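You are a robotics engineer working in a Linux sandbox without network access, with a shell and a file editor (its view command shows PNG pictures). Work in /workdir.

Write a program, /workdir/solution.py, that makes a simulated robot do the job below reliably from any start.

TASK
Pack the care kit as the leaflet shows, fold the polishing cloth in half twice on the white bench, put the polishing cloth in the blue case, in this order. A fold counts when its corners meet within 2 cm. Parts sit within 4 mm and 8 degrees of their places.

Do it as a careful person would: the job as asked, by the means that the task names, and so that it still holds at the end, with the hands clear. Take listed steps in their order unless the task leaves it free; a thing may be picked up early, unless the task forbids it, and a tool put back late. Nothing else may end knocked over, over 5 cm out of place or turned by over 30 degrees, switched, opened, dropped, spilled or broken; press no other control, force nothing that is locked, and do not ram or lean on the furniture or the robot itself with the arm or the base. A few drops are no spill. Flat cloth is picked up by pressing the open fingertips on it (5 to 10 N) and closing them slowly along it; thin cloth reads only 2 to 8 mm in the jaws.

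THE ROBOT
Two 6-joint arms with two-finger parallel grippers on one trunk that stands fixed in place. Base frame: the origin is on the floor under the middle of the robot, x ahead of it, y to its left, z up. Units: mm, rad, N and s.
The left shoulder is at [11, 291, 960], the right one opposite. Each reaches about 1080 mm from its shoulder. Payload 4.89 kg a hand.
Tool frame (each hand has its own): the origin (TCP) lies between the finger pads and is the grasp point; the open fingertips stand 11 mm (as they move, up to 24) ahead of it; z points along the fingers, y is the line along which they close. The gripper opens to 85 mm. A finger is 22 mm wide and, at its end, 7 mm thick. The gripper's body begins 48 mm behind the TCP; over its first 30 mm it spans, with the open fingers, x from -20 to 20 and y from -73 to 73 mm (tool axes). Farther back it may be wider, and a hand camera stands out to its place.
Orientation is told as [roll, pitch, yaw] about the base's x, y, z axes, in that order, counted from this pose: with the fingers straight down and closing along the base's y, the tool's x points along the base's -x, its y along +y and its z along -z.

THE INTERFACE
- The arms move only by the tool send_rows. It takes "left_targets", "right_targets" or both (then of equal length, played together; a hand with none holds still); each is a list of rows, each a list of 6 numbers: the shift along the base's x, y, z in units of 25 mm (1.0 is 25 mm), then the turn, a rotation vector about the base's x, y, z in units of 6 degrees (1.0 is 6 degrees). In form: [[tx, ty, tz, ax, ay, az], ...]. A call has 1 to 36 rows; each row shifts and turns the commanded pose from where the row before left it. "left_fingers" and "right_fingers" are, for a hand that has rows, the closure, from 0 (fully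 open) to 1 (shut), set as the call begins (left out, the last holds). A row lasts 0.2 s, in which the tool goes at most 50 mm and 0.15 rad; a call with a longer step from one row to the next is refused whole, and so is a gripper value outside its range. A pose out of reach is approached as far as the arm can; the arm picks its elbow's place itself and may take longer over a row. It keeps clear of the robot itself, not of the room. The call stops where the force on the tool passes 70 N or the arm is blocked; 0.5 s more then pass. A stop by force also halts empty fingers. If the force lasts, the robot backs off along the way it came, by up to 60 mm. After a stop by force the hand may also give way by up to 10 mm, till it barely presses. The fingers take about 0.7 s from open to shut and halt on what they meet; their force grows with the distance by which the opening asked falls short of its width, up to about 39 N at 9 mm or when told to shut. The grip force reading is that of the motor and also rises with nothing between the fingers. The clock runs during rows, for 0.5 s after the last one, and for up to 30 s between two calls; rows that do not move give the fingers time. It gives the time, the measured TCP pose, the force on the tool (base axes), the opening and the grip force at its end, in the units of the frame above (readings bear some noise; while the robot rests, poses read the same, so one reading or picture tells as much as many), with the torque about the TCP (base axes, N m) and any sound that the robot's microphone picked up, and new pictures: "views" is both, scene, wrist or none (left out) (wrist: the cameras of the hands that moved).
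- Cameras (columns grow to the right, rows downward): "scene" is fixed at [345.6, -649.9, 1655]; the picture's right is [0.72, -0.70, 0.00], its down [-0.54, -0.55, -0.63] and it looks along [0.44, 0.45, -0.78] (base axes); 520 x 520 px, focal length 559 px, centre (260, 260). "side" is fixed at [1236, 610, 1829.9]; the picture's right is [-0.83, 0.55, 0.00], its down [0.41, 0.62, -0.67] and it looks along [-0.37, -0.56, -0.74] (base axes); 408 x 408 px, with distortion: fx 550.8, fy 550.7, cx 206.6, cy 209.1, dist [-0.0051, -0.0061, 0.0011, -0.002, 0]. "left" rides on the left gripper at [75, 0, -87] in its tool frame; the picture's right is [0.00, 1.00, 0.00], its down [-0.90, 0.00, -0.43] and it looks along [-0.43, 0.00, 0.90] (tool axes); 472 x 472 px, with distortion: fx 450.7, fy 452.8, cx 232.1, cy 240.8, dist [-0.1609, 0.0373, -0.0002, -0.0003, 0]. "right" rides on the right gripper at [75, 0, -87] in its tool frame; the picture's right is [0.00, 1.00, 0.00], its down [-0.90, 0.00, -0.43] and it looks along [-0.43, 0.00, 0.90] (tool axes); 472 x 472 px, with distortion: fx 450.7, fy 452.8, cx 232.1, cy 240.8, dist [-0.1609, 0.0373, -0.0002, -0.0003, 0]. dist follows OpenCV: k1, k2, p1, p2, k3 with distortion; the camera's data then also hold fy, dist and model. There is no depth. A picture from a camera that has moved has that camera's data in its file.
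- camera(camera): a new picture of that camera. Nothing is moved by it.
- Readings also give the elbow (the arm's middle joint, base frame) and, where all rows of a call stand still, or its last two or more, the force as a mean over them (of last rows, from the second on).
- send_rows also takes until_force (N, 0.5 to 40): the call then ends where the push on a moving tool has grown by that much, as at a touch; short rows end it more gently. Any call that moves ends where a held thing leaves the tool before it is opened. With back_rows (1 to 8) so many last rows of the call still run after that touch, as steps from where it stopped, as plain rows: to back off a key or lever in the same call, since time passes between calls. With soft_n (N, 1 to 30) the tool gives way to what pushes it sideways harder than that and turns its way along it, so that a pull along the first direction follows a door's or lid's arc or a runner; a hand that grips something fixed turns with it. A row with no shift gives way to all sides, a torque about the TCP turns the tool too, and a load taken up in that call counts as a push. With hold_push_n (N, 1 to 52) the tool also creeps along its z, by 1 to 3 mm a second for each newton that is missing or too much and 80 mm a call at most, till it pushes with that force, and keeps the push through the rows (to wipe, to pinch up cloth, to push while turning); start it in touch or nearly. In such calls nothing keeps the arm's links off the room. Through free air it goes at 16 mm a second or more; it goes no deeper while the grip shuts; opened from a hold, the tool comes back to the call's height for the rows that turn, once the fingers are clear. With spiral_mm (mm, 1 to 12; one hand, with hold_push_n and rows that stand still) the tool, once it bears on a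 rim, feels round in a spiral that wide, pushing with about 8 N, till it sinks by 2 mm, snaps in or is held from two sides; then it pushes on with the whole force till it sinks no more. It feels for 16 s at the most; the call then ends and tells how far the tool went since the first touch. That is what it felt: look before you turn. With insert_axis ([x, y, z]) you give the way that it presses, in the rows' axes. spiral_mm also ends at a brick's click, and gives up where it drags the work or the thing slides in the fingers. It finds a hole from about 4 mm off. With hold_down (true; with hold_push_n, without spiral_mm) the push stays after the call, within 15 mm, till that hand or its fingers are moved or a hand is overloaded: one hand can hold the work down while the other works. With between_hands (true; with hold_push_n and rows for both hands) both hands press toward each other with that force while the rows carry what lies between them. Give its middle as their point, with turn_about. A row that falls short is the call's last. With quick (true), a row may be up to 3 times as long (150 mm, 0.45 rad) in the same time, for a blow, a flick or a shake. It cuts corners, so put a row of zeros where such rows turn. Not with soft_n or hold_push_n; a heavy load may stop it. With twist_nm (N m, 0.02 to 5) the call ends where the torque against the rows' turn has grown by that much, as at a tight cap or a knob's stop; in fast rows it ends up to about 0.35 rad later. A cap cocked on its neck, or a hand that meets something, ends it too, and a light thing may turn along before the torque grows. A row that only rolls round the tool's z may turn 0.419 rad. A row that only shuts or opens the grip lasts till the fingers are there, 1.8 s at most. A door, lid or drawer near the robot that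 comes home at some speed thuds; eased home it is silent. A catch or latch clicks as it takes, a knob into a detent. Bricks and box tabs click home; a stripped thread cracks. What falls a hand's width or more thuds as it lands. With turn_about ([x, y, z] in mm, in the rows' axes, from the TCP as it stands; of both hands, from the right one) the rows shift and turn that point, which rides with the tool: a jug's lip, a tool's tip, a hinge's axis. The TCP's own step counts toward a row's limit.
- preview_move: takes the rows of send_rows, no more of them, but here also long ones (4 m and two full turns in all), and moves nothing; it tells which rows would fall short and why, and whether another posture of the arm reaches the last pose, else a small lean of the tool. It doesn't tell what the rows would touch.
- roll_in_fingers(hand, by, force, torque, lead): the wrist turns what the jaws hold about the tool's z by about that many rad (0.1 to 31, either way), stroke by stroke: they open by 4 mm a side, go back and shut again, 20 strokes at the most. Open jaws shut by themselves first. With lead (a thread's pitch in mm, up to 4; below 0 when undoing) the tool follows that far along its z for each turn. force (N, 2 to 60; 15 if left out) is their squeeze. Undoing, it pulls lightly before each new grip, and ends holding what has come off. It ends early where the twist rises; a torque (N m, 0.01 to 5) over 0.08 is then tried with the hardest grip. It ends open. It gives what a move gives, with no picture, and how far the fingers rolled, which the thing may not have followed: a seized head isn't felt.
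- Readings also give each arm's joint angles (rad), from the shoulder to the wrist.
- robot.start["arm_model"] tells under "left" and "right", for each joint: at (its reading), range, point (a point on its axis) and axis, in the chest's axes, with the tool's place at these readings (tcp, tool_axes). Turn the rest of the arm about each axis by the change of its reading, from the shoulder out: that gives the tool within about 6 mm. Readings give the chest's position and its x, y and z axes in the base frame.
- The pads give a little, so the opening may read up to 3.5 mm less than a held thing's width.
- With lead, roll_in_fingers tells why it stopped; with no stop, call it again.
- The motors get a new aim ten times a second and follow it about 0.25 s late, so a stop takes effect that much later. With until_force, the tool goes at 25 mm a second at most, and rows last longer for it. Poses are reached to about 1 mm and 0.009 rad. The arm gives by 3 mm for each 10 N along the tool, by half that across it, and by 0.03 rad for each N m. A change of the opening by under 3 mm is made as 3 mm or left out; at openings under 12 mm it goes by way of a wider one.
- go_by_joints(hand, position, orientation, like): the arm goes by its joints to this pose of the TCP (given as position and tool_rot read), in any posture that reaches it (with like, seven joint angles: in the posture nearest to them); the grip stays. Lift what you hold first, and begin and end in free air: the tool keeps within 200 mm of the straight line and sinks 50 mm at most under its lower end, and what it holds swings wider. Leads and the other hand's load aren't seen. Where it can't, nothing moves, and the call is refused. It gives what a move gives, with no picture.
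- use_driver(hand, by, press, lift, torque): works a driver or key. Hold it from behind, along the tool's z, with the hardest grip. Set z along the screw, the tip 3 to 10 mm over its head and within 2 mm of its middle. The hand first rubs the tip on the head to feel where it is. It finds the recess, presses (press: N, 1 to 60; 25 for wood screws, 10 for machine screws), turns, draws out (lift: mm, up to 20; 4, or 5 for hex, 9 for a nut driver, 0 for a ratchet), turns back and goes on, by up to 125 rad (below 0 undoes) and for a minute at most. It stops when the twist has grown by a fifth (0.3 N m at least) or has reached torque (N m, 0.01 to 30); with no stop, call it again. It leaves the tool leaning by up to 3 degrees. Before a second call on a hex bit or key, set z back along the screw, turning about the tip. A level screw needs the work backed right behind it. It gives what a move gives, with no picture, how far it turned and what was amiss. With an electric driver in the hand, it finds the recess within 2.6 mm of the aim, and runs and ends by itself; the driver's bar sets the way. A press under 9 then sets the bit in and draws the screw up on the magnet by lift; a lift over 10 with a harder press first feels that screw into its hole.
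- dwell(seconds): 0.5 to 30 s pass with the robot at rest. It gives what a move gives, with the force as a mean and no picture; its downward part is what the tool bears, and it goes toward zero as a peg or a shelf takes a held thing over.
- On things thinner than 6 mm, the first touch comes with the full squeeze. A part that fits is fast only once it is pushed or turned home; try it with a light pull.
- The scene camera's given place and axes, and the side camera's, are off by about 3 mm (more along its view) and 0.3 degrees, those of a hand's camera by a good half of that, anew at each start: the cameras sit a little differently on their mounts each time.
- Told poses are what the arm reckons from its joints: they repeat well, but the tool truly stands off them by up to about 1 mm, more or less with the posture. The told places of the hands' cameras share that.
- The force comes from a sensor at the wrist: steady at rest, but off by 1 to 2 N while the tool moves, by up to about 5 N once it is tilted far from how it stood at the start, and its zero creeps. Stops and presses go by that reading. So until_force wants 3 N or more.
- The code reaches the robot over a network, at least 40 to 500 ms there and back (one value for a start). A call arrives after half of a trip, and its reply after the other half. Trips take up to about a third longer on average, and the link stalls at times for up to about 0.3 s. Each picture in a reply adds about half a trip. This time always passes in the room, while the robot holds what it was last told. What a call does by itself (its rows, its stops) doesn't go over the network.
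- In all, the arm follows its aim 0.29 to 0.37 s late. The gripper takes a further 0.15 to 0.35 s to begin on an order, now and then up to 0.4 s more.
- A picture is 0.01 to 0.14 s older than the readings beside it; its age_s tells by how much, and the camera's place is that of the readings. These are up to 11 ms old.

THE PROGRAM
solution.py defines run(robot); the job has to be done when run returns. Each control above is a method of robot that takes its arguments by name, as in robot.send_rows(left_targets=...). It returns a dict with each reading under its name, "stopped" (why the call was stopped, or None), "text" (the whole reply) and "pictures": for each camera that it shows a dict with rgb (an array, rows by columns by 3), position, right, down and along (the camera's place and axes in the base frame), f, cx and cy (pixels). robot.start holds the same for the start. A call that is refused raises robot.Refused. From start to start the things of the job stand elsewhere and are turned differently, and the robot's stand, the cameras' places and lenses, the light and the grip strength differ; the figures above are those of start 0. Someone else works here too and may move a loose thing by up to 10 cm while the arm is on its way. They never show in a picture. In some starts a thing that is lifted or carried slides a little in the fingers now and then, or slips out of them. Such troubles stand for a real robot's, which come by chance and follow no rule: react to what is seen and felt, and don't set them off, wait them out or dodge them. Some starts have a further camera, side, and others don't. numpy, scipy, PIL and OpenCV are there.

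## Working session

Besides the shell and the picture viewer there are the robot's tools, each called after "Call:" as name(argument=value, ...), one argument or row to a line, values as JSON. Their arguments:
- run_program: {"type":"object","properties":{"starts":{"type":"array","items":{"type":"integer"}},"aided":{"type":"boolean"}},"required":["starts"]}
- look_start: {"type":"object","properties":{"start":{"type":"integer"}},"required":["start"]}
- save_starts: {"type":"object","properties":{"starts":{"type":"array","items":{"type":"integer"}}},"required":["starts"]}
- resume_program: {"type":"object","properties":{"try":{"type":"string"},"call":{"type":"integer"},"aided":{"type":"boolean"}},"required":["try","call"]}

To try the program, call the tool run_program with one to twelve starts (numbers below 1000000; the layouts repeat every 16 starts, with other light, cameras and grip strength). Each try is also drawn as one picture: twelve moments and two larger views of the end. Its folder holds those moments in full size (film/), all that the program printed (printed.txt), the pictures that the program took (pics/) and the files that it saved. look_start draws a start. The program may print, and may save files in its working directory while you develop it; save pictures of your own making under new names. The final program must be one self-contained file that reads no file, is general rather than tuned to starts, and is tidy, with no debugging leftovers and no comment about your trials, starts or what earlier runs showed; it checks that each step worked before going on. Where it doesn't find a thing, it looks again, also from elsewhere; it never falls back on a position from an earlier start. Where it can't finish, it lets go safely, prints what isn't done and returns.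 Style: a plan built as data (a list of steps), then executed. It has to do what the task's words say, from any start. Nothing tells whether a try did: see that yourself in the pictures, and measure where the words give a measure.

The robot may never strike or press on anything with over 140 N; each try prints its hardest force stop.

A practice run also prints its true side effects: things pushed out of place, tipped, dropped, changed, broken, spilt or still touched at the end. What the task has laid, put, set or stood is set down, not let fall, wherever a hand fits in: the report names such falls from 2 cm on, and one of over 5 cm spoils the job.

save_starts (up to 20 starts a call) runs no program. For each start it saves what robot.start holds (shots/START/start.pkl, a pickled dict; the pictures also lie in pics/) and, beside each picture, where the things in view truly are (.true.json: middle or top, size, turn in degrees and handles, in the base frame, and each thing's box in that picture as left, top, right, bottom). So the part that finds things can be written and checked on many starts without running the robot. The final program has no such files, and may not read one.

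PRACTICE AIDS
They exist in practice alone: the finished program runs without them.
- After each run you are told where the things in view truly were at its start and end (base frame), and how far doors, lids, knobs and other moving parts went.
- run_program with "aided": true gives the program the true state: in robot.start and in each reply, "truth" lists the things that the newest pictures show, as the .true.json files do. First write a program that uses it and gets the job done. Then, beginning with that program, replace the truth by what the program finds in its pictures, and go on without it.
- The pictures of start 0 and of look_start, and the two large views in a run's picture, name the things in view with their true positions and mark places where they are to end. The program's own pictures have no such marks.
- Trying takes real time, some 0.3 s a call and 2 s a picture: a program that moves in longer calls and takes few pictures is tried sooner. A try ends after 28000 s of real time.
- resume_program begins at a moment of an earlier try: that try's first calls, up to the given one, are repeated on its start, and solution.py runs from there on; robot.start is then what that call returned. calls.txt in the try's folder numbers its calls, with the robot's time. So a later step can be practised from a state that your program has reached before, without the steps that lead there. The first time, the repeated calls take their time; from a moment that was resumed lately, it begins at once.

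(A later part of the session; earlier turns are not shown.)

```bash
cd /workdir && cat e26.py dev.py dev2.py mkdev.sh mkfinal.sh logs.sh; ls runs/039_start113; cat runs/039_start113/log.txt | cut -c1-200 | tail -90
```

```text
import os, re
N = int(re.search(r'start(\d+)', os.getcwd()).group(1))
RNG = np.random.default_rng(N)
DROPS = {k: (RNG.choice([0.1, 0.4, 0.6, 0.7, 0.8, 0.93, 1.0]), RNG.uniform(0.2, 0.75), RNG.uniform(-3.14, 3.14)) for k in RNG.permutation(6)[:4]}
_insert = insert
def insert(cell, part, grip):
    drop = DROPS.pop(KIT.index(part), None)
    if not drop: return _insert(cell, part, grip)
    f, lean, yaw = drop
    rig = cell.rig; p, R = rig.aim[PACKER]
    xy = p[:2] + f * (cell.case.hole(part) - p[:2]) + RNG.normal(0, 6, 2)
    body = np.vstack([hand_points(part.width + 20), grip.foot + np.vstack([ring(part.radius, z, 12) for z in (0, part.height)]) @ grip.axes.T])
    for k in range(24):
        axes = tool(yaw + k * 0.52, lean * (1 if k < 12 else -1))
        if rig.reach[PACKER].slack(at(xy, 800), axes) > 0 and rig.reach[PACKER].slack(at(xy, 900), axes) > 0: break
    z = next(z for z in np.arange(760, 900, 3.0) if clearance(cell, part, at(xy, z) + body @ axes.T) > 6)
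    dbg('DROP', part.name, drop, z)
    rig.move(PACKER, at(p, 900)); rig.move(PACKER, at(xy, 900), axes); rig.move(PACKER, at(xy, z), axes)
    rig.stay([PACKER], 4, {PACKER: part.width + 20}); rig.shift(PACKER, UP * 50); rig.stay([PACKER], 4, {PACKER: 0})
    return False
_approach = approach_part
def approach_part(cell, part):
    s = _approach(cell, part); t = truth(cell.rig.reply).get(part.name)
    if t and (t['tilt'] > 5 or not s.upright): dbg('   LYING', s.upright, s.along(part.height / 2) - t['centre'], np.degrees(bearing(s.axes[:, 2])), s.score, 'true tilt', t['tilt'], 'level', s.level)
    return s
def dev_truth(cell, part):
    t = truth(cell.rig.robot.camera(camera='scene')).get(part.name) or truth(cell.rig.robot.camera(camera='right')).get(part.name)
    dbg('   truth', part.name, t and (t['centre'], 'tilt', t['tilt'], 'local', cell.case.local(t['centre'][:2]) - [part.hole_x, HOLE_ROW]))
_pack = pack
def pack(cell, part):
    t0 = cell.rig.reply['time_s']
    try: _pack(cell, part); dbg('PACKED', part.name, cell.rig.reply['time_s'] - t0)
    except Trouble as e:
        dbg('PACKFAIL', str(e)); dev_truth(cell, part); let_go(cell); cell.packed.append(part)
PLAN = [(s[0], pack, s[2]) if s[1] is _pack else s for s in PLAN[:9]]
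import pickle, json
def truth(reply):
    return {t['name']: t for t in reply.get('truth', [])}
def show(rig, tag='', hands=HANDS):
    r = rig.reply
    print(tag, 't=%.1f' % r['time_s'], r['stopped'] or '', *[f"{h[0]}: p{r[h+'_position']} err{np.round(rig.pose(h)[0]-rig.aim[h][0],1).tolist()} rerr{np.round(turn_between(rig.aim[h][1],rig.pose(h)[1]),3).tolist()} F{r[h+'_force']} w{r[h+'_gripper_width']} g{r[h+'_gripper_force']}" for h in hands])
SHOTS = []
def dump(cols=4, name='sheet.png'):
    ims = SHOTS + [SHOTS[0] * 0] * (-len(SHOTS) % cols)
    cv2.imwrite(name, np.vstack([np.hstack(ims[i:i + cols]) for i in range(0, len(ims), cols)])[:, :, ::-1])
def corners(r):
    c = truth(r).get('polishing cloth')
    return None if c is None else np.array(c['own_corners'])
ARM_MODEL = {'left': {'at': [0.36495, 0.47368, 0.0, 1.31144, 1.7853, 1.5708, 0.3646], 'range': [[-2.96706, 2.96706], [-1.65806, 1.95477], [0.0, 0.0], [0.03491, 2.86234], [-1.15192, 4.76475], [-2.96706, 2.96706], [-3.05433, 3.05433]], 'point': [[60.0, 420.0, 0.0], [10.7, 291.1, 0.0], [10.7, 291.1, 0.0], [238.6, 344.3, 378.2], [596.4, 207.5, 294.8], [551.1, 88.9, 294.8], [644.5, 53.2, 194.9]], 'axis': [[0.0, 0.0, -1.0], [0.3569, 0.9341, 0.0], [0.0, 0.0, 0.0], [0.3569, 0.9341, 0.0], [-0.3569, -0.9341, 0.0], [0.9341, -0.3569, 0.0001], [-0.0001, 0.0, 1.0]], 'slides': [False, False, False, False, False, False, False], 'tcp': [644.5, 53.2, 52.8], 'tool_axes': [[-1.0, 0.0004, -0.0001], [0.0004, 1.0, 0.0], [0.0001, 0.0, -1.0]]}, 'right': {'at': [-0.33249, -0.18797, 0.0, 2.15967, 1.97135, 1.57132, -0.33301], 'range': [[-2.96706, 2.96706], [-1.65806, 1.95477], [0.0, 0.0], [0.03491, 2.86234], [-1.15192, 4.76475], [-2.96706, 2.96706], [-3.05433, 3.05433]], 'point': [[60.0, -420.0, 0.0], [105.1, -289.6, 0.0], [105.1, -289.6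, 0.0], [-12.8, -387.5, 417.5], [328.4, -505.3, 264.6], [369.8, -385.2, 264.6], [464.3, -417.9, 164.5]], 'axis': [[0.0, 0.0, 1.0], [0.3265, 0.9452, 0.0], [0.0, 0.0, 0.0], [0.3265, 0.9452, 0.0], [-0.3265, -0.9452, 0.0], [-0.9452, 0.3265, 0.0003], [-0.0004, -0.0005, -1.0]], 'slides': [False, False, False, False, False, False, False], 'tcp': [464.3, -418.0, 22.5], 'tool_axes': [[-1.0, -0.0004, 0.0004], [-0.0004, 1.0, -0.0005], [-0.0004, -0.0005, -1.0]]}}

def resumed(robot):
    if 'arm_model' not in robot.start: robot.start['arm_model'] = ARM_MODEL
    if 'chest position' not in robot.start:
        keep = dict(robot.start); robot.start.update(robot.dwell(seconds=0.5))
    return Rig(robot)
np.set_printoptions(precision=2, suppress=True, linewidth=200)
LOG = []
def fmt(x):
    if isinstance(x, (float, np.floating)): return '%.2f' % x if abs(x) < 10 else '%.1f' % x
    if isinstance(x, (np.ndarray, tuple, list)): return '[' + ' '.join(fmt(y) for y in x) + ']'
    if isinstance(x, dict): return '{' + ' '.join(f'{k}:{fmt(v)}' for k, v in x.items()) + '}'
    return str(x)
def dbg(*a):
    LOG.append(' '.join(fmt(x) for x in a))
    open('log.txt', 'a').write(LOG[-1] + '\n')
def dev_truth(cell, part):
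    dbg('   truth', str(truth(cell.rig.robot.camera(camera='scene')).get(part.name)))
HELD = []
def dev_held(cell, part, grip, view):
    t = truth(cell.rig.reply).get(part.name)
    if t:
        held = grip.part_at(cell.rig.pose(PACKER))
        dbg('   truly held off', np.array(t['centre']) - held.foot - held.axes[:, 2] * t['size'][2] / 2, 'tilt', t['tilt'])
    HELD.append((part.name, cell.rig.reply['pictures'][PACKER], cell.white[PACKER], cell.mount[PACKER], cell.rig.pose(PACKER), cell.rig.opening(PACKER), grip.foot, grip.axes, t))
    pickle.dump(HELD, open('held.pkl', 'wb'))
def dev_mid(cell, left, right):
    C = corners(cell.rig.reply)
    if C is not None: dbg('mid err', *[min((cell.edge.place(*m) - (C[i] + C[i - 1])[:2] / 2 for i in range(4)), key=np.linalg.norm) for m in (left, right)])
def C3(rig, tag, fresh=True):
    r = rig.robot.camera(camera='scene') if fresh else rig.reply
    c = corners(r)
    if c is None: dbg(tag, None); return
    rel = (c[1:] - c[0]).astype(int).tolist(); T = truth(r)['polishing cloth']
    dbg(tag, str(c[0].astype(int).tolist()), str(rel).replace(' ', ''), 'd01 %.0f d23 %.0f d03 %.0f d12 %.0f ALL %.0f open %.2f top %d' % (dist(c[0], c[1]), dist(c[2], c[3]), dist(c[0], c[3]), dist(c[1], c[2]), max(dist(a, b) for a in c for b in c), T['lies_open'], T['top_z'])); return c
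def keep(im, tag):
    im = cv2.resize(np.ascontiguousarray(im), (472, 472)); cv2.putText(im, tag, (5, 465), 0, 0.8, (255, 255, 0), 2); SHOTS.append(im); dump(4)
#!/bin/bash
# full job with logging; optional extra file is appended
cat src/[a-f]_*.py dev.py dev2.py $1 > solution.py; python3 -m py_compile solution.py; date
#!/bin/bash
cat src/[a-f]_*.py | grep -v '# dev$' > solution.py; python3 -m py_compile solution.py; python3 -m pyflakes solution.py 2>/dev/null; grep -nE "dbg|dev_|truth|keep\(" solution.py; wc -l solution.py; date
#!/bin/bash
for d in runs/$1_*; do echo "== $d"; grep -E "${2:-.}" $d/log.txt; done
calls.txt
film
film.png
held.pkl
log.txt
pics
printed.txt
solution.py
close brass gland False
best brass gland [684.0 -456.3 744.0] 0.60
again [684.1 -456.3 744.0] 0.00 0.70
brass gland [684.1 -456.3 744.0] 0.70 [[0.00 -0.00 0.00] -0.06] 26.0 44.0 turned_seats
pre [-0.33 -0.12 0.00] 0.77 -0.22
at [0.48 -0.19 0.00] 0.72 [-0.52 -0.15 0.50]
width 0.00 22.9 [-0.70 0.30 0.80]
held [-0.40 0.05 0.00] 0.61
   truly held off [-1.04 0.63 0.00] tilt 0
hole [0.00 0.00] 0.00
follow None
follow None
follow None
PACKFAIL the blue case was lost from sight
   truth brass gland [[644.0 -357.0 1158.0] tilt 12 local [-10.3 -68.4]]
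close grease tub [[802.0 -184.7 740.0] 0.88]
grease tub [802.0 -184.7 740.0] 0.88 [[0.00 -0.00 0.00] -2.08] 36.0 54.0 turned_seats
pre [-0.22 -0.01 0.00] 0.83 0.00
at [-0.32 0.16 -0.00] 0.82 [-0.86 0.06 0.15]
width 0.00 22.7 [-0.90 -0.50 0.50]
held [0.42 0.17 -0.00] 0.73
   truly held off [-0.31 1.29 -0.40] tilt 0
hole [0.00 0.00] 0.00
follow None
follow None
follow [[5.42 34.0] -0.10]
LOST None
   truth grease tub [[716.0 -425.0 762.0] tilt 88 local [49.8 -134.6]]
close grease tub False
best grease tub [707.3 -410.5 762.0] 0.67
again [708.6 -409.0 761.5] 83.1 0.83
   LYING False [0.73 -0.32 1.73] -63.4 0.83 true tilt 88 level 744.0
grease tub [708.6 -409.0 761.5] 0.83 [[0.59 0.30 -0.00] -1.11] 36.0 54.0 standing_places
width 0.30 22.9 [-1.90 0.50 0.60]
aside [-0.17 -0.91 0.19] True
close grease tub False
best grease tub [688.6 -422.5 744.0] 0.83
again [688.9 -422.5 744.0] nan 0.85
grease tub [688.9 -422.5 744.0] 0.85 [[0.00 -0.00 0.00] -1.54] 36.0 54.0 turned_seats
pre [-1.65 -0.68 0.00] 0.86 0.00
at [0.13 0.50 0.00] 0.86 [0.55 -1.55 1.05]
width 0.00 22.6 [-0.60 -0.70 1.10]
held [0.31 0.14 0.00] 0.74
   truly held off [-0.99 0.74 -0.01] tilt 0
hole [-0.21 -0.05] 0.53
down -0.09 True [-0.60 -0.30 1.00]
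seated [0.03 1.24 0.00] 0.78 -0.68
PACKED grease tub 128.1
close stopping plug [[650.2 -151.7 740.0] 0.91]
stopping plug [650.2 -151.7 740.0] 0.91 [[0.00 -0.00 0.00] 1.00] 23.0 41.0 turned_seats
pre [-0.21 -0.00 0.00] 0.93 0.06
at [0.08 -0.03 0.00] 0.89 [0.68 0.29 0.20]
width 0.20 23.2 [-0.40 -1.00 0.10]
DROP stopping plug [1.00 0.22 1.31] 811.0
LOST None
   truth stopping plug [[770.0 -300.0 758.0] tilt 0 local [-2.58 1.21]]
seated [-1.01 1.17 0.00] 0.65 -12.1
PACKED stopping plug 25.6
close drying capsule [[493.8 -86.9 740.0] 0.84]
drying capsule [493.8 -86.9 740.0] 0.84 [[0.00 -0.00 0.00] 0.52] 26.0 44.0 turned_seats
pre [-0.47 -0.45 0.00] 0.81 0.00
at [0.27 0.29 0.00] 0.72 [-0.07 -0.67 0.40]
width 0.00 22.8 [-0.80 0.10 0.60]
held [0.09 -0.29 -0.00] 0.77
   truly held off [-1.06 0.50 0.10] tilt 0
hole [-0.26 0.03] 1.62
down -0.20 False [-0.80 -0.30 2.70]
seated [0.65 -0.38 0.00] 0.78 0.00
PACKED drying capsule 28.8
close touch-up paint pot [[498.5 -166.7 740.0] 0.91]
touch-up paint pot [498.5 -166.7 740.0] 0.91 [[0.00 -0.00 0.00] 0.26] 29.5 47.5 turned_seats
pre [-0.13 -0.20 0.00] 0.91 0.00
at [0.14 0.16 0.00] 0.88 [0.32 0.19 0.73]
width -0.10 22.9 [-0.70 -0.20 0.90]
DROP touch-up paint pot [0.40 0.54 -0.25] 874.0
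LOST None
   truth touch-up paint pot [[498.0 -174.0 758.0] tilt 0 local [-388.1 -11.7]]
close touch-up paint pot False
best touch-up paint pot [499.3 -174.4 740.0] 0.91
again [500.0 -174.5 740.0] 0.00 0.91
touch-up paint pot [500.0 -174.5 740.0] 0.91 [[0.00 -0.00 0.00] 0.26] 29.5 47.5 turned_seats
pre [-0.20 -0.44 0.00] 0.90 0.00
at [0.12 0.27 0.00] 0.89 [-0.27 -1.45 0.03]
width -0.40 22.8 [-0.50 0.00 1.40]
held [-0.02 -0.11 0.00] 0.88
   truly held off [-1.28 1.46 0.90] tilt 1
hole [-0.36 0.14] 0.57
down -0.30 True [-0.30 -0.30 1.50]
seated [-0.73 0.66 0.00] 0.98 0.00
PACKED touch-up paint pot 66.2
```

```bash
cd /workdir && head -50 runs/039_start113/log.txt | cut -c1-200; echo; head -45 runs/039_start115/log.txt | cut -c1-200; head -5 runs/039_start113/calls.txt | cut -c1-300
```

```text
best glass cleaner bottle [870.5 -116.3 740.0] 0.93
best brass gland [495.8 -11.5 740.0] 0.72
best grease tub [805.8 -184.4 740.0] 0.97
best stopping plug [653.7 -149.8 740.0] 0.84
best drying capsule [496.1 -86.7 740.0] 0.69
best touch-up paint pot [501.0 -164.7 740.0] 0.83
close glass cleaner bottle [[867.8 -116.8 740.0] 0.87]
glass cleaner bottle [867.8 -116.8 740.0] 0.87 [[0.00 -0.00 0.00] 0.26] 30.0 48.0 turned_seats
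pre [-0.27 0.03 0.00] 0.89 0.00
at [-0.22 0.00 0.00] 0.82 [1.38 0.94 0.07]
width -0.60 22.7 [-0.50 -0.40 0.70]
DROP glass cleaner bottle [0.10 0.47 -2.07] 790.0
LOST None
   truth glass cleaner bottle [[841.0 -100.0 755.0] tilt 90 local [119.7 243.5]]
close glass cleaner bottle False
best glass cleaner bottle [844.9 -136.5 755.0] 0.73
again [846.6 -138.8 756.9] 90.0 0.86
   LYING False [1.05 -0.80 1.94] 96.9 0.86 true tilt 90 level 740.0
glass cleaner bottle [846.6 -138.8 756.9] 0.86 [[-0.30 -0.04 0.00] -1.45] 30.0 48.0 standing_places
width -0.60 22.9 [-0.80 -0.60 -0.30]
aside [0.91 1.12 1.90] True
close glass cleaner bottle False
best glass cleaner bottle [688.1 -451.6 744.0] 0.80
again [688.2 -451.5 744.0] 0.00 0.80
glass cleaner bottle [688.2 -451.5 744.0] 0.80 [[0.00 -0.00 0.00] -0.26] 30.0 48.0 turned_seats
pre [-0.42 -0.04 0.00] 0.82 0.00
at [0.09 -0.04 0.00] 0.80 [0.76 -0.53 0.17]
width 0.10 22.8 [-0.20 -0.90 0.10]
held [0.08 0.02 -23.0] 0.40
   truly held off [-2.33 0.25 1.00] tilt 5
hole [0.00 0.00] 0.00
follow None
follow None
follow None
PACKFAIL the blue case was lost from sight
   truth glass cleaner bottle [[641.0 -354.0 1153.0] tilt 17 local [28.8 -66.8]]
close brass gland [[493.5 -11.6 740.0] 0.82]
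brass gland [493.5 -11.6 740.0] 0.82 [[0.00 -0.00 0.00] 0.54] 26.0 44.0 turned_seats
pre [0.09 -0.31 0.00] 0.80 0.74
at [-0.14 0.26 0.00] 0.70 [-0.22 -0.07 0.20]
width 0.00 23.2 [-1.40 0.30 0.40]
DROP brass gland [0.60 0.54 -1.34] 787.0
LOST None
   truth brass gland [[602.0 -187.0 753.0] tilt 90 local [-112.6 73.7]]
close brass gland False
best brass gland [608.8 -206.1 753.0] 0.71
again [607.3 -206.9 754.4] 90.0 0.75
   LYING False [1.39 -0.77 1.39] 101.6 0.75 true tilt 90 level 740.0
brass gland [607.3 -206.9 754.4] 0.75 [[-0.65 -0.13 0.00] -1.37] 26.0 44.0 standing_places
width 4.10 23.2 [-0.40 -1.00 -0.50]

best glass cleaner bottle [788.1 -33.7 740.0] 0.90
best brass gland [408.9 -25.9 740.0] 0.64
best grease tub [500.1 -17.4 740.0] 0.77
best stopping plug [605.9 -17.5 740.0] 0.90
best drying capsule [717.9 11.8 740.0] 0.55
best touch-up paint pot [682.2 -52.1 740.0] 0.85
best glass cleaner bottle [788.1 -33.7 740.0] 0.91
best brass gland [407.4 -26.9 740.0] 0.75
best grease tub [498.7 -18.4 740.0] 0.94
best stopping plug [605.9 -17.5 740.0] 0.93
best drying capsule [715.4 13.7 740.0] 0.76
best touch-up paint pot [682.2 -52.1 740.0] 0.88
close glass cleaner bottle [[788.4 -35.7 740.0] 0.85]
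glass cleaner bottle [788.4 -35.7 740.0] 0.85 [[0.00 -0.00 0.00] 0.26] 30.0 48.0 turned_seats
pre [-0.59 -0.19 0.00] 0.86 0.00
at [0.23 -0.01 0.00] 0.78 [-0.81 0.85 -0.23]
width -0.40 43.7 [-0.20 -0.10 0.20]
DROP glass cleaner bottle [0.70 0.65 -3.14] 814.0
LOST None
   truth glass cleaner bottle [[732.0 -64.0 755.0] tilt 90 local [-87.7 -22.6]]
seated [-2.64 18.6 0.00] 0.00 0.00
seated [-12.0 2.90 0.00] 0.00 0.00
seated [-10.3 -6.40 0.00] 0.00 0.00
close glass cleaner bottle False
best glass cleaner bottle [700.0 -80.6 755.0] 0.84
again [699.6 -83.2 758.9] 93.4 0.94
   LYING False [0.63 -0.07 1.60] 30.0 0.94 true tilt 90 level 740.0
glass cleaner bottle [699.6 -83.2 758.9] 0.94 [[-0.15 0.26 0.00] -2.62] 30.0 48.0 standing_places
width -0.40 44.1 [0.00 -0.30 0.00]
carry stopped in row 2 (right hand): the held thing left the tool; the commanded pose is now the measured one 18.0
aside [1.91 -1.12 -3.39] False
close glass cleaner bottle False
best glass cleaner bottle [598.7 -278.2 759.0] 0.75
again [597.4 -277.5 761.4] 90.0 0.78
   LYING False [0.40 -0.26 2.39] 90.0 0.78 true tilt 90 level 744.0
glass cleaner bottle [597.4 -277.5 761.4] 0.78 [[-0.30 -0.00 0.00] -1.57] 30.0 48.0 standing_places
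width 0.00 44.0 [0.60 0.00 -0.40]
aside [3.85 0.81 0.51] True
close glass cleaner bottle False
best glass cleaner bottle [553.4 -240.8 744.0] 0.71
again [553.5 -240.5 744.0] 0.00 0.72
glass cleaner bottle [553.5 -240.5 744.0] 0.72 [[0.00 -0.00 0.00] -0.00] 30.0 48.0 turned_seats
pre [-0.41 -0.41 0.00] 0.77 0.00
at [-0.03 -0.01 0.00] 0.71 [-1.44 0.29 0.27]
width 0.00 43.7 [0.10 -0.10 1.00]
1 2.7 s send_rows
2 3.8 s send_rows
3 4.7 s send_rows
4 6.8 s send_rows
5 7.8 s send_rows
```

View /workdir/runs/039_start113/film.png

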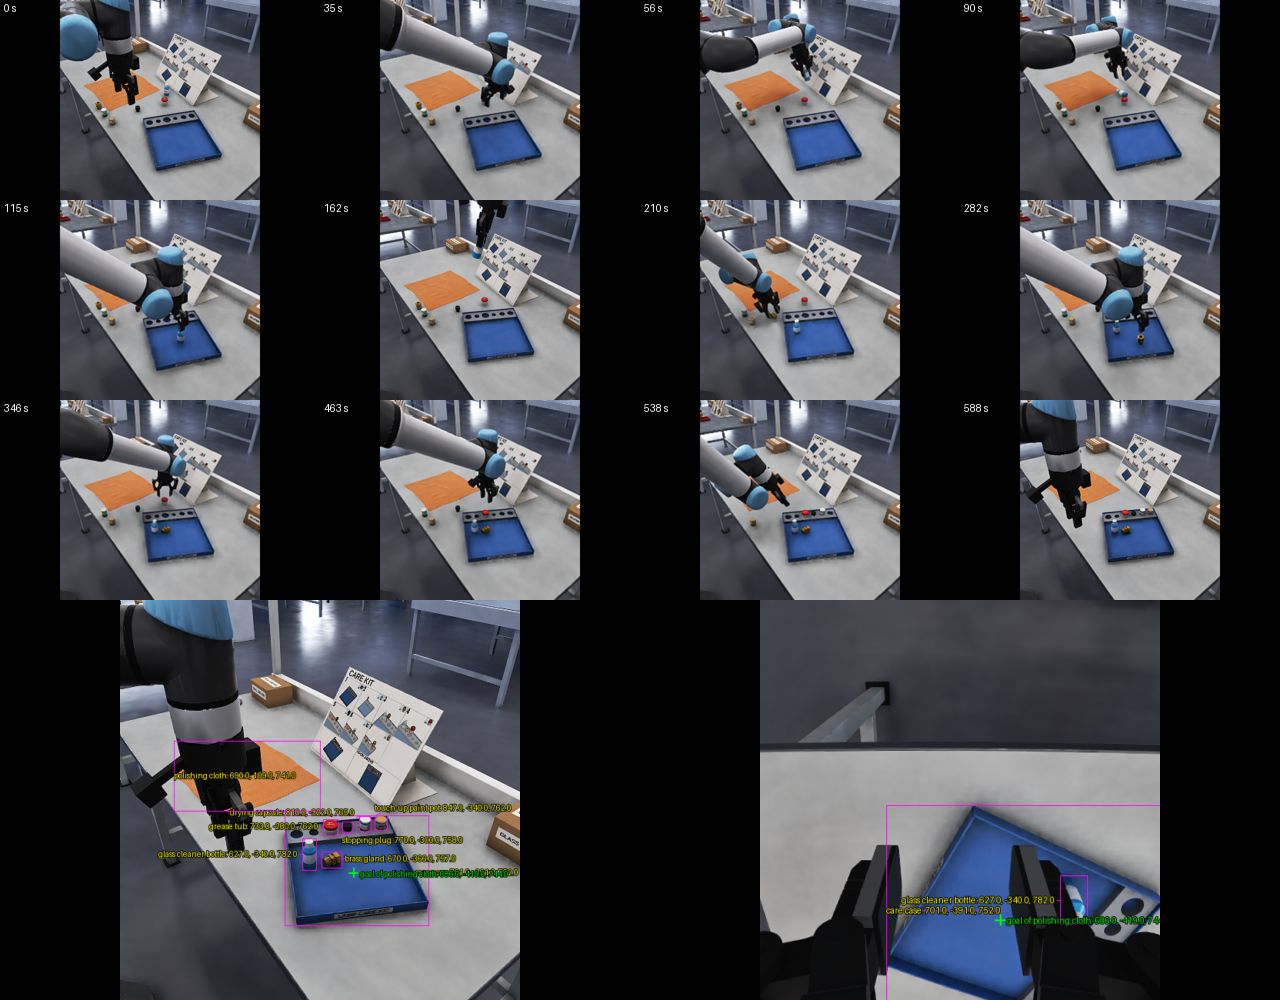

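```bash
cd /workdir && cat runs/039_start113/printed.txt | cut -c1-400 | head -30; ls runs/039_start113/film runs/039_start113/pics | head -80; awk '$2>85 && $2<135' runs/039_start113/calls.txt
```

```text
solution.py:1022: RuntimeWarning: invalid value encountered in arccos
  dbg('again', found.foot, np.degrees(np.arccos(found.axes[2, 2])), found.score)  # dev
The kit is packed, and the folded cloth is in the case.
runs/039_start113/film:
00_0s.png
01_35s.png
02_56s.png
03_90s.png
04_115s.png
05_162s.png
06_210s.png
07_282s.png
08_346s.png
09_463s.png
10_538s.png
11_588s.png

runs/039_start113/pics:
000_left.json
000_left.png
000_right.json
000_right.png
000_scene.json
000_scene.png
000_side.json
000_side.png
003_right.json
003_right.png
006_right.json
006_right.png
008_right.json
008_right.png
011_right.json
011_right.png
014_right.json
014_right.png
017_right.json
017_right.png
022_right.json
022_right.png
027_right.json
027_right.png
031_right.json
031_right.png
034_right.json
034_right.png
037_right.json
037_right.png
041_right.json
041_right.png
052_scene.json
052_scene.png
057_right.json
057_right.png
059_right.json
059_right.png
062_right.json
062_right.png
065_right.json
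065_right.png
084_right.json
084_right.png
086_right.json
086_right.png
089_right.json
089_right.png
092_right.json
092_right.png
095_right.json
095_right.png
099_right.json
099_right.png
105_right.json
105_right.png
108_right.json
108_right.png
111_right.json
111_right.png
113_right.json
113_right.png
114_scene.json
114_scene.png
126_right.json
51 85.5 s send_rows
52 90.3 s send_rows
53 91.4 s send_rows
54 92.3 s send_rows
55 94.6 s send_rows
56 96.5 s send_rows
57 97.8 s send_rows
58 101.4 s send_rows
59 102.3 s send_rows
60 105.8 s send_rows
61 107.1 s send_rows
62 109.0 s send_rows
63 109.9 s send_rows
64 114.8 s send_rows
65 115.7 s send_rows
66 118.2 s send_rows
67 119.1 s send_rows
68 123.1 s send_rows
69 124.0 s send_rows
70 129.7 s send_rows
71 130.6 s send_rows
72 132.4 s send_rows
73 134.1 s send_rows
```

```bash
cd /workdir && python3 - <<'E'
import cv2, numpy as np
d='runs/039_start113/'
ims=[cv2.resize(cv2.imread(d+f),(520,520)) for f in ['film/03_90s.png','film/04_115s.png','film/05_162s.png','pics/065_right.png','pics/084_right.png','pics/089_right.png']]
cv2.imwrite('v/a.png',np.vstack([np.hstack(ims[:3]),np.hstack(ims[3:])]))
E
sed -n 60,100p runs/039_start113/calls.txt | cut -c1-200
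```

```text
60 105.8 s send_rows
61 107.1 s send_rows
62 109.0 s send_rows
63 109.9 s send_rows
64 114.8 s send_rows
65 115.7 s send_rows
66 118.2 s send_rows
67 119.1 s send_rows
68 123.1 s send_rows
69 124.0 s send_rows
70 129.7 s send_rows
71 130.6 s send_rows
72 132.4 s send_rows
73 134.1 s send_rows
74 135.0 s send_rows
75 136.9 s send_rows
76 139.8 s send_rows
77 140.7 s send_rows
78 142.9 s send_rows
79 144.0 s send_rows
80 146.1 s send_rows
81 147.1 s send_rows
82 148.0 s send_rows
83 149.2 s send_rows
84 151.3 s send_rows
85 152.3 s send_rows
86 155.0 s send_rows
87 155.9 s send_rows
88 160.2 s send_rows
89 161.1 s send_rows
90 161.7 s camera
91 169.7 s send_rows
92 177.6 s send_rows
93 179.0 s send_rows
94 181.3 s send_rows
95 183.0 s send_rows
96 184.1 s send_rows
97 185.0 s send_rows
98 187.3 s send_rows
99 190.4 s send_rows
100 191.3 s send_rows
```

View /workdir/v/a.png

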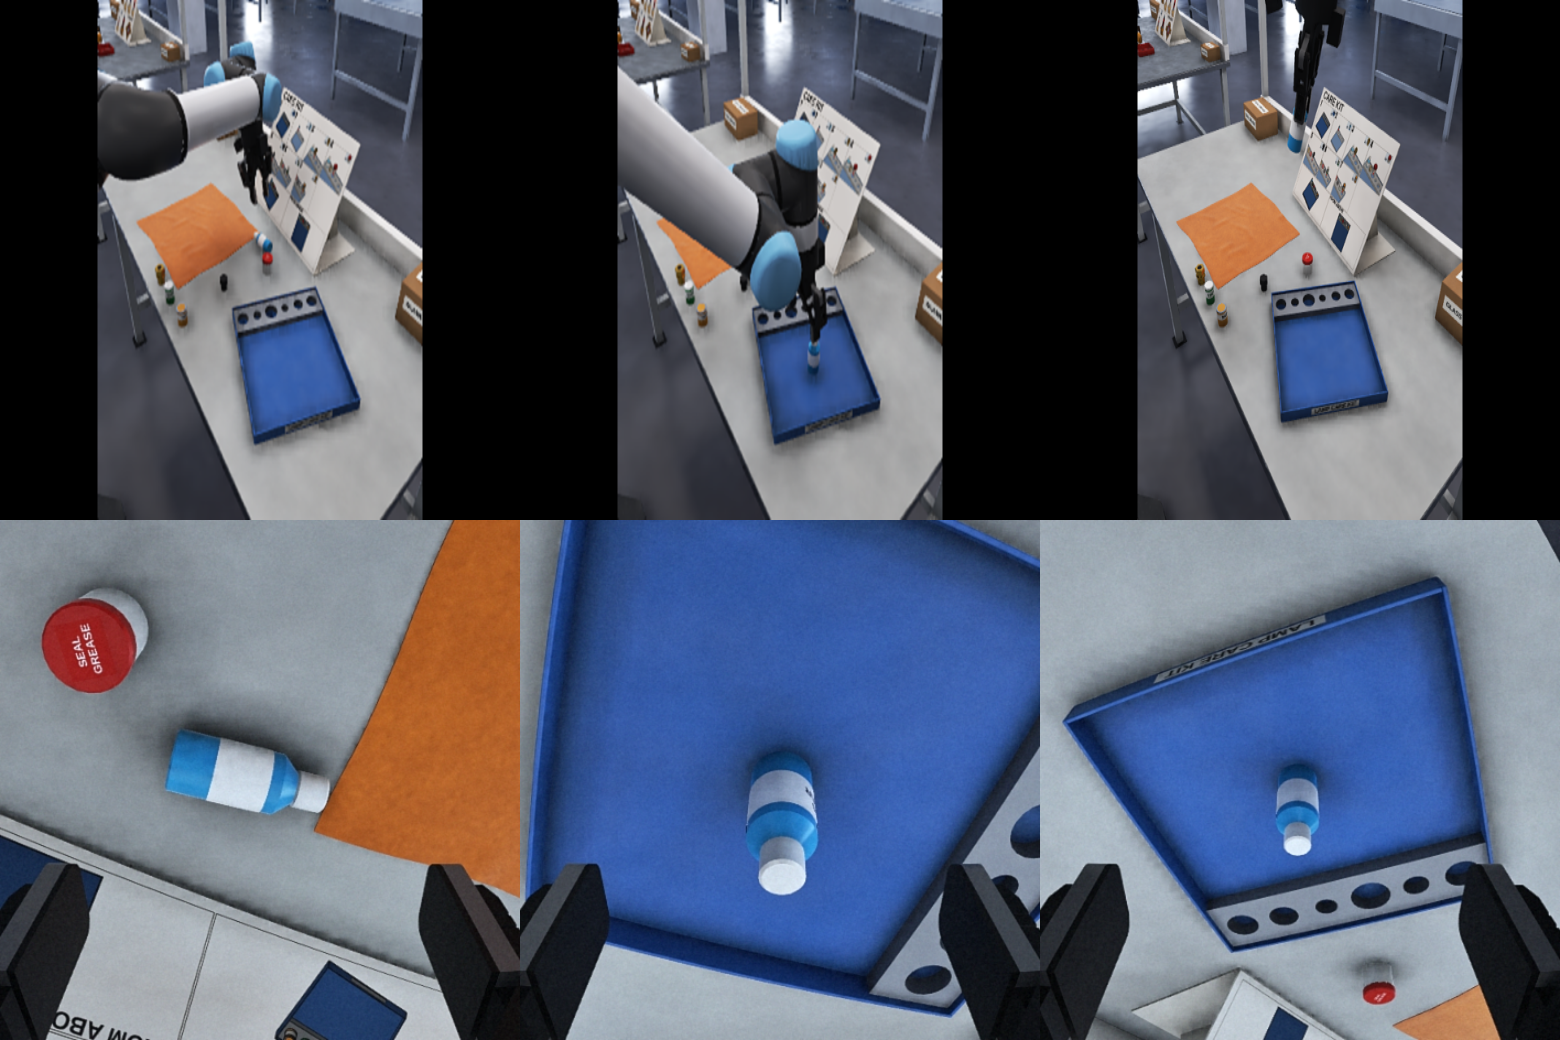

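```bash
cd /workdir && python3 - <<'E'
import cv2, numpy as np
d='runs/039_start113/'
ims=[cv2.resize(cv2.imread(d+f),(472,472)) for f in ['pics/095_right.png','pics/099_right.png','pics/105_right.png','pics/108_right.png','pics/111_right.png','pics/113_right.png']]
cv2.imwrite('v/a.png',np.vstack([np.hstack(ims[:3]),np.hstack(ims[3:])]))
E
sed -n 45,75p runs/039_start115/log.txt | cut -c1-200; grep -h "^held" runs/03[4-9]*/log.txt | awk '{gsub(/\]/,"",$4); if ($4+0<-2 || $4+0>2) print}' | head -40;  grep -h "^held" runs/03[4-9]*/log.txt | wc -l
```

```text
width 0.00 43.7 [0.10 -0.10 1.00]
held [0.03 0.05 0.00] 0.79
   truly held off [-0.74 0.38 -0.00] tilt 0
hole [0.00 0.00] 0.00
follow [[-9.08 -32.5] 0.03]
held [0.25 0.14 -1.00] 0.80
   truly held off [-1.44 0.51 -0.10] tilt 0
hole [-0.65 -0.21] 2.23
down 0.20 True [0.20 0.40 0.30]
seated [-1.07 -0.48 0.00] 0.75 0.00
PACKED glass cleaner bottle 199.3
close brass gland [[410.1 -28.4 740.0] 0.67]
best brass gland [410.2 -28.4 740.0] 0.81
again [410.1 -28.3 740.0] 0.00 0.66
brass gland [410.1 -28.3 740.0] 0.66 [[0.00 -0.00 0.00] 0.37] 26.0 44.0 turned_seats
pre [-0.16 -0.40 0.00] 0.82 0.61
at [0.27 -0.00 0.00] 0.72 [-0.10 1.25 0.20]
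width 0.00 43.7 [-0.10 -0.30 0.10]
DROP brass gland [0.10 0.54 -0.57] 787.0
LOST None
   truth brass gland [[437.0 -36.0 753.0] tilt 90 local [-167.6 -303.0]]
close brass gland False
best brass gland [452.2 -50.6 753.0] 0.65
again [453.5 -48.9 755.9] 93.4 0.72
   LYING False [1.21 -0.90 1.75] 141.9 0.72 true tilt 90 level 740.0
brass gland [453.5 -48.9 755.9] 0.72 [[-0.41 -0.52 0.00] -0.67] 26.0 44.0 standing_places
width 4.00 44.4 [1.40 0.80 -1.20]
aside [0.85 1.88 -1.30] True
close brass gland False
best brass gland [582.5 -278.0 744.0] 0.63
again [582.5 -277.9 744.0] 0.00 0.68
held [-0.40 0.39 -6.00 0.73
held [0.25 -0.17 -4.00 0.89
held [-0.18 -0.37 -4.00 0.76
held [0.21 0.27 -4.00 0.89
held [0.25 0.13 -4.00 0.74
held [0.25 0.05 -3.00 0.71
held [0.21 -0.56 -9.00 0.84
held [0.50 -0.16 -8.00 0.73
held [0.08 0.02 -23.0 0.40
172
```

View /workdir/v/a.png

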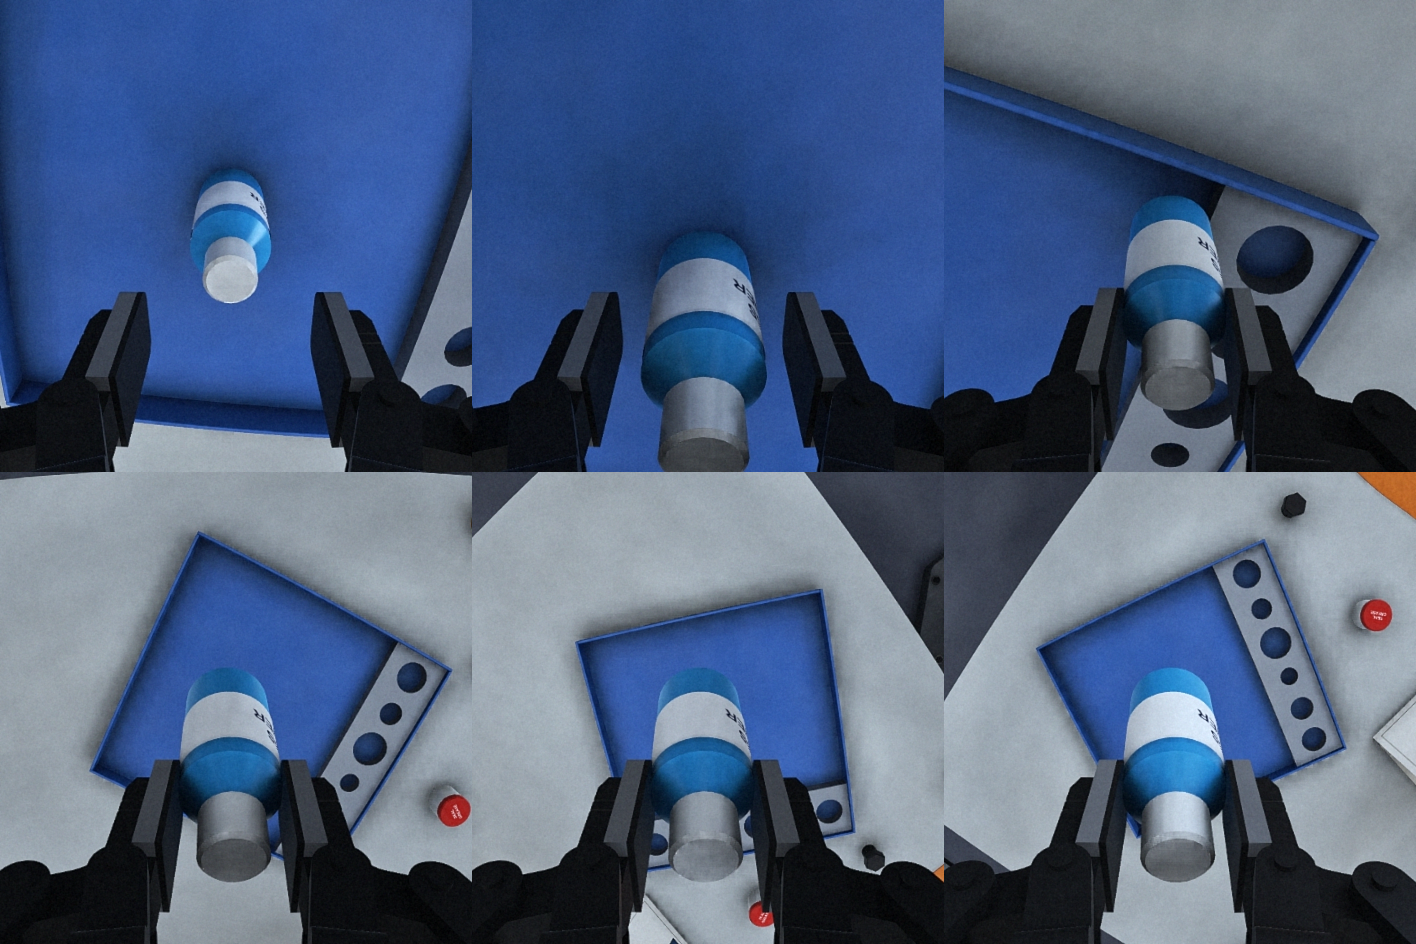

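```bash
cd /workdir && grep -h "^hole" runs/03[2-9]*/log.txt | awk '{print $NF}' | sort -n | head -30 | tr '\n' ' '; grep -h "^hole" runs/03[2-9]*/log.txt | wc -l; grep -c "^follow" runs/03[2-9]*/log.txt | grep -v ":0" | head -40; grep -h "^spiral" runs/03*/log.txt; grep -n "follow_case\|holds(" src/*.py
```

```text
0.00 0.00 0.00 0.00 0.42 0.47 0.47 0.47 0.47 0.50 0.50 0.53 0.53 0.53 0.53 0.53 0.53 0.53 0.53 0.53 0.53 0.53 0.55 0.55 0.55 0.55 0.55 0.55 0.55 0.55 168
runs/034_start33/log.txt:2
runs/034_start35/log.txt:2
runs/034_start37/log.txt:1
runs/034_start38/log.txt:2
runs/034_start40/log.txt:2
runs/034_start41/log.txt:2
runs/034_start43/log.txt:2
runs/034_start45/log.txt:2
runs/034_start46/log.txt:2
runs/034_start47/log.txt:1
runs/035_start48/log.txt:1
runs/035_start50/log.txt:1
runs/035_start52/log.txt:1
runs/035_start53/log.txt:1
runs/035_start55/log.txt:1
runs/035_start57/log.txt:1
runs/035_start61/log.txt:1
runs/035_start63/log.txt:1
runs/035_start73/log.txt:1
runs/035_start77/log.txt:1
runs/035_start89/log.txt:1
runs/035_start93/log.txt:1
runs/039_start113/log.txt:9
runs/039_start115/log.txt:1
spiral 0.30
spiral 0.00
spiral 1.44
spiral -0.68
src/d_pack.py:132:def follow_case(cell):
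src/d_pack.py:357:def holds(cell):
src/d_pack.py:374:        if not rig.move(PACKER, p, axes, 30.0) and holds(cell):
src/d_pack.py:377:        if not holds(cell):
src/d_pack.py:423:            if depth() > 3 and holds(cell):
src/d_pack.py:425:            if depth() > 6 and holds(cell):
src/d_pack.py:428:            if depth() <= 6 or not holds(cell):
src/d_pack.py:431:        follow_case(cell)
src/d_pack.py:484:        if not (places is turned_seats and insert(cell, part, grip)) and holds(cell):
src/d_pack.py:486:        if not holds(cell): dbg('LOST', cell.rig.reply['stopped']); dev_truth(cell, part)  # dev
src/e_cloth.py:311:    follow_case(cell)
src/e_cloth.py:357:        follow_case(cell)
```

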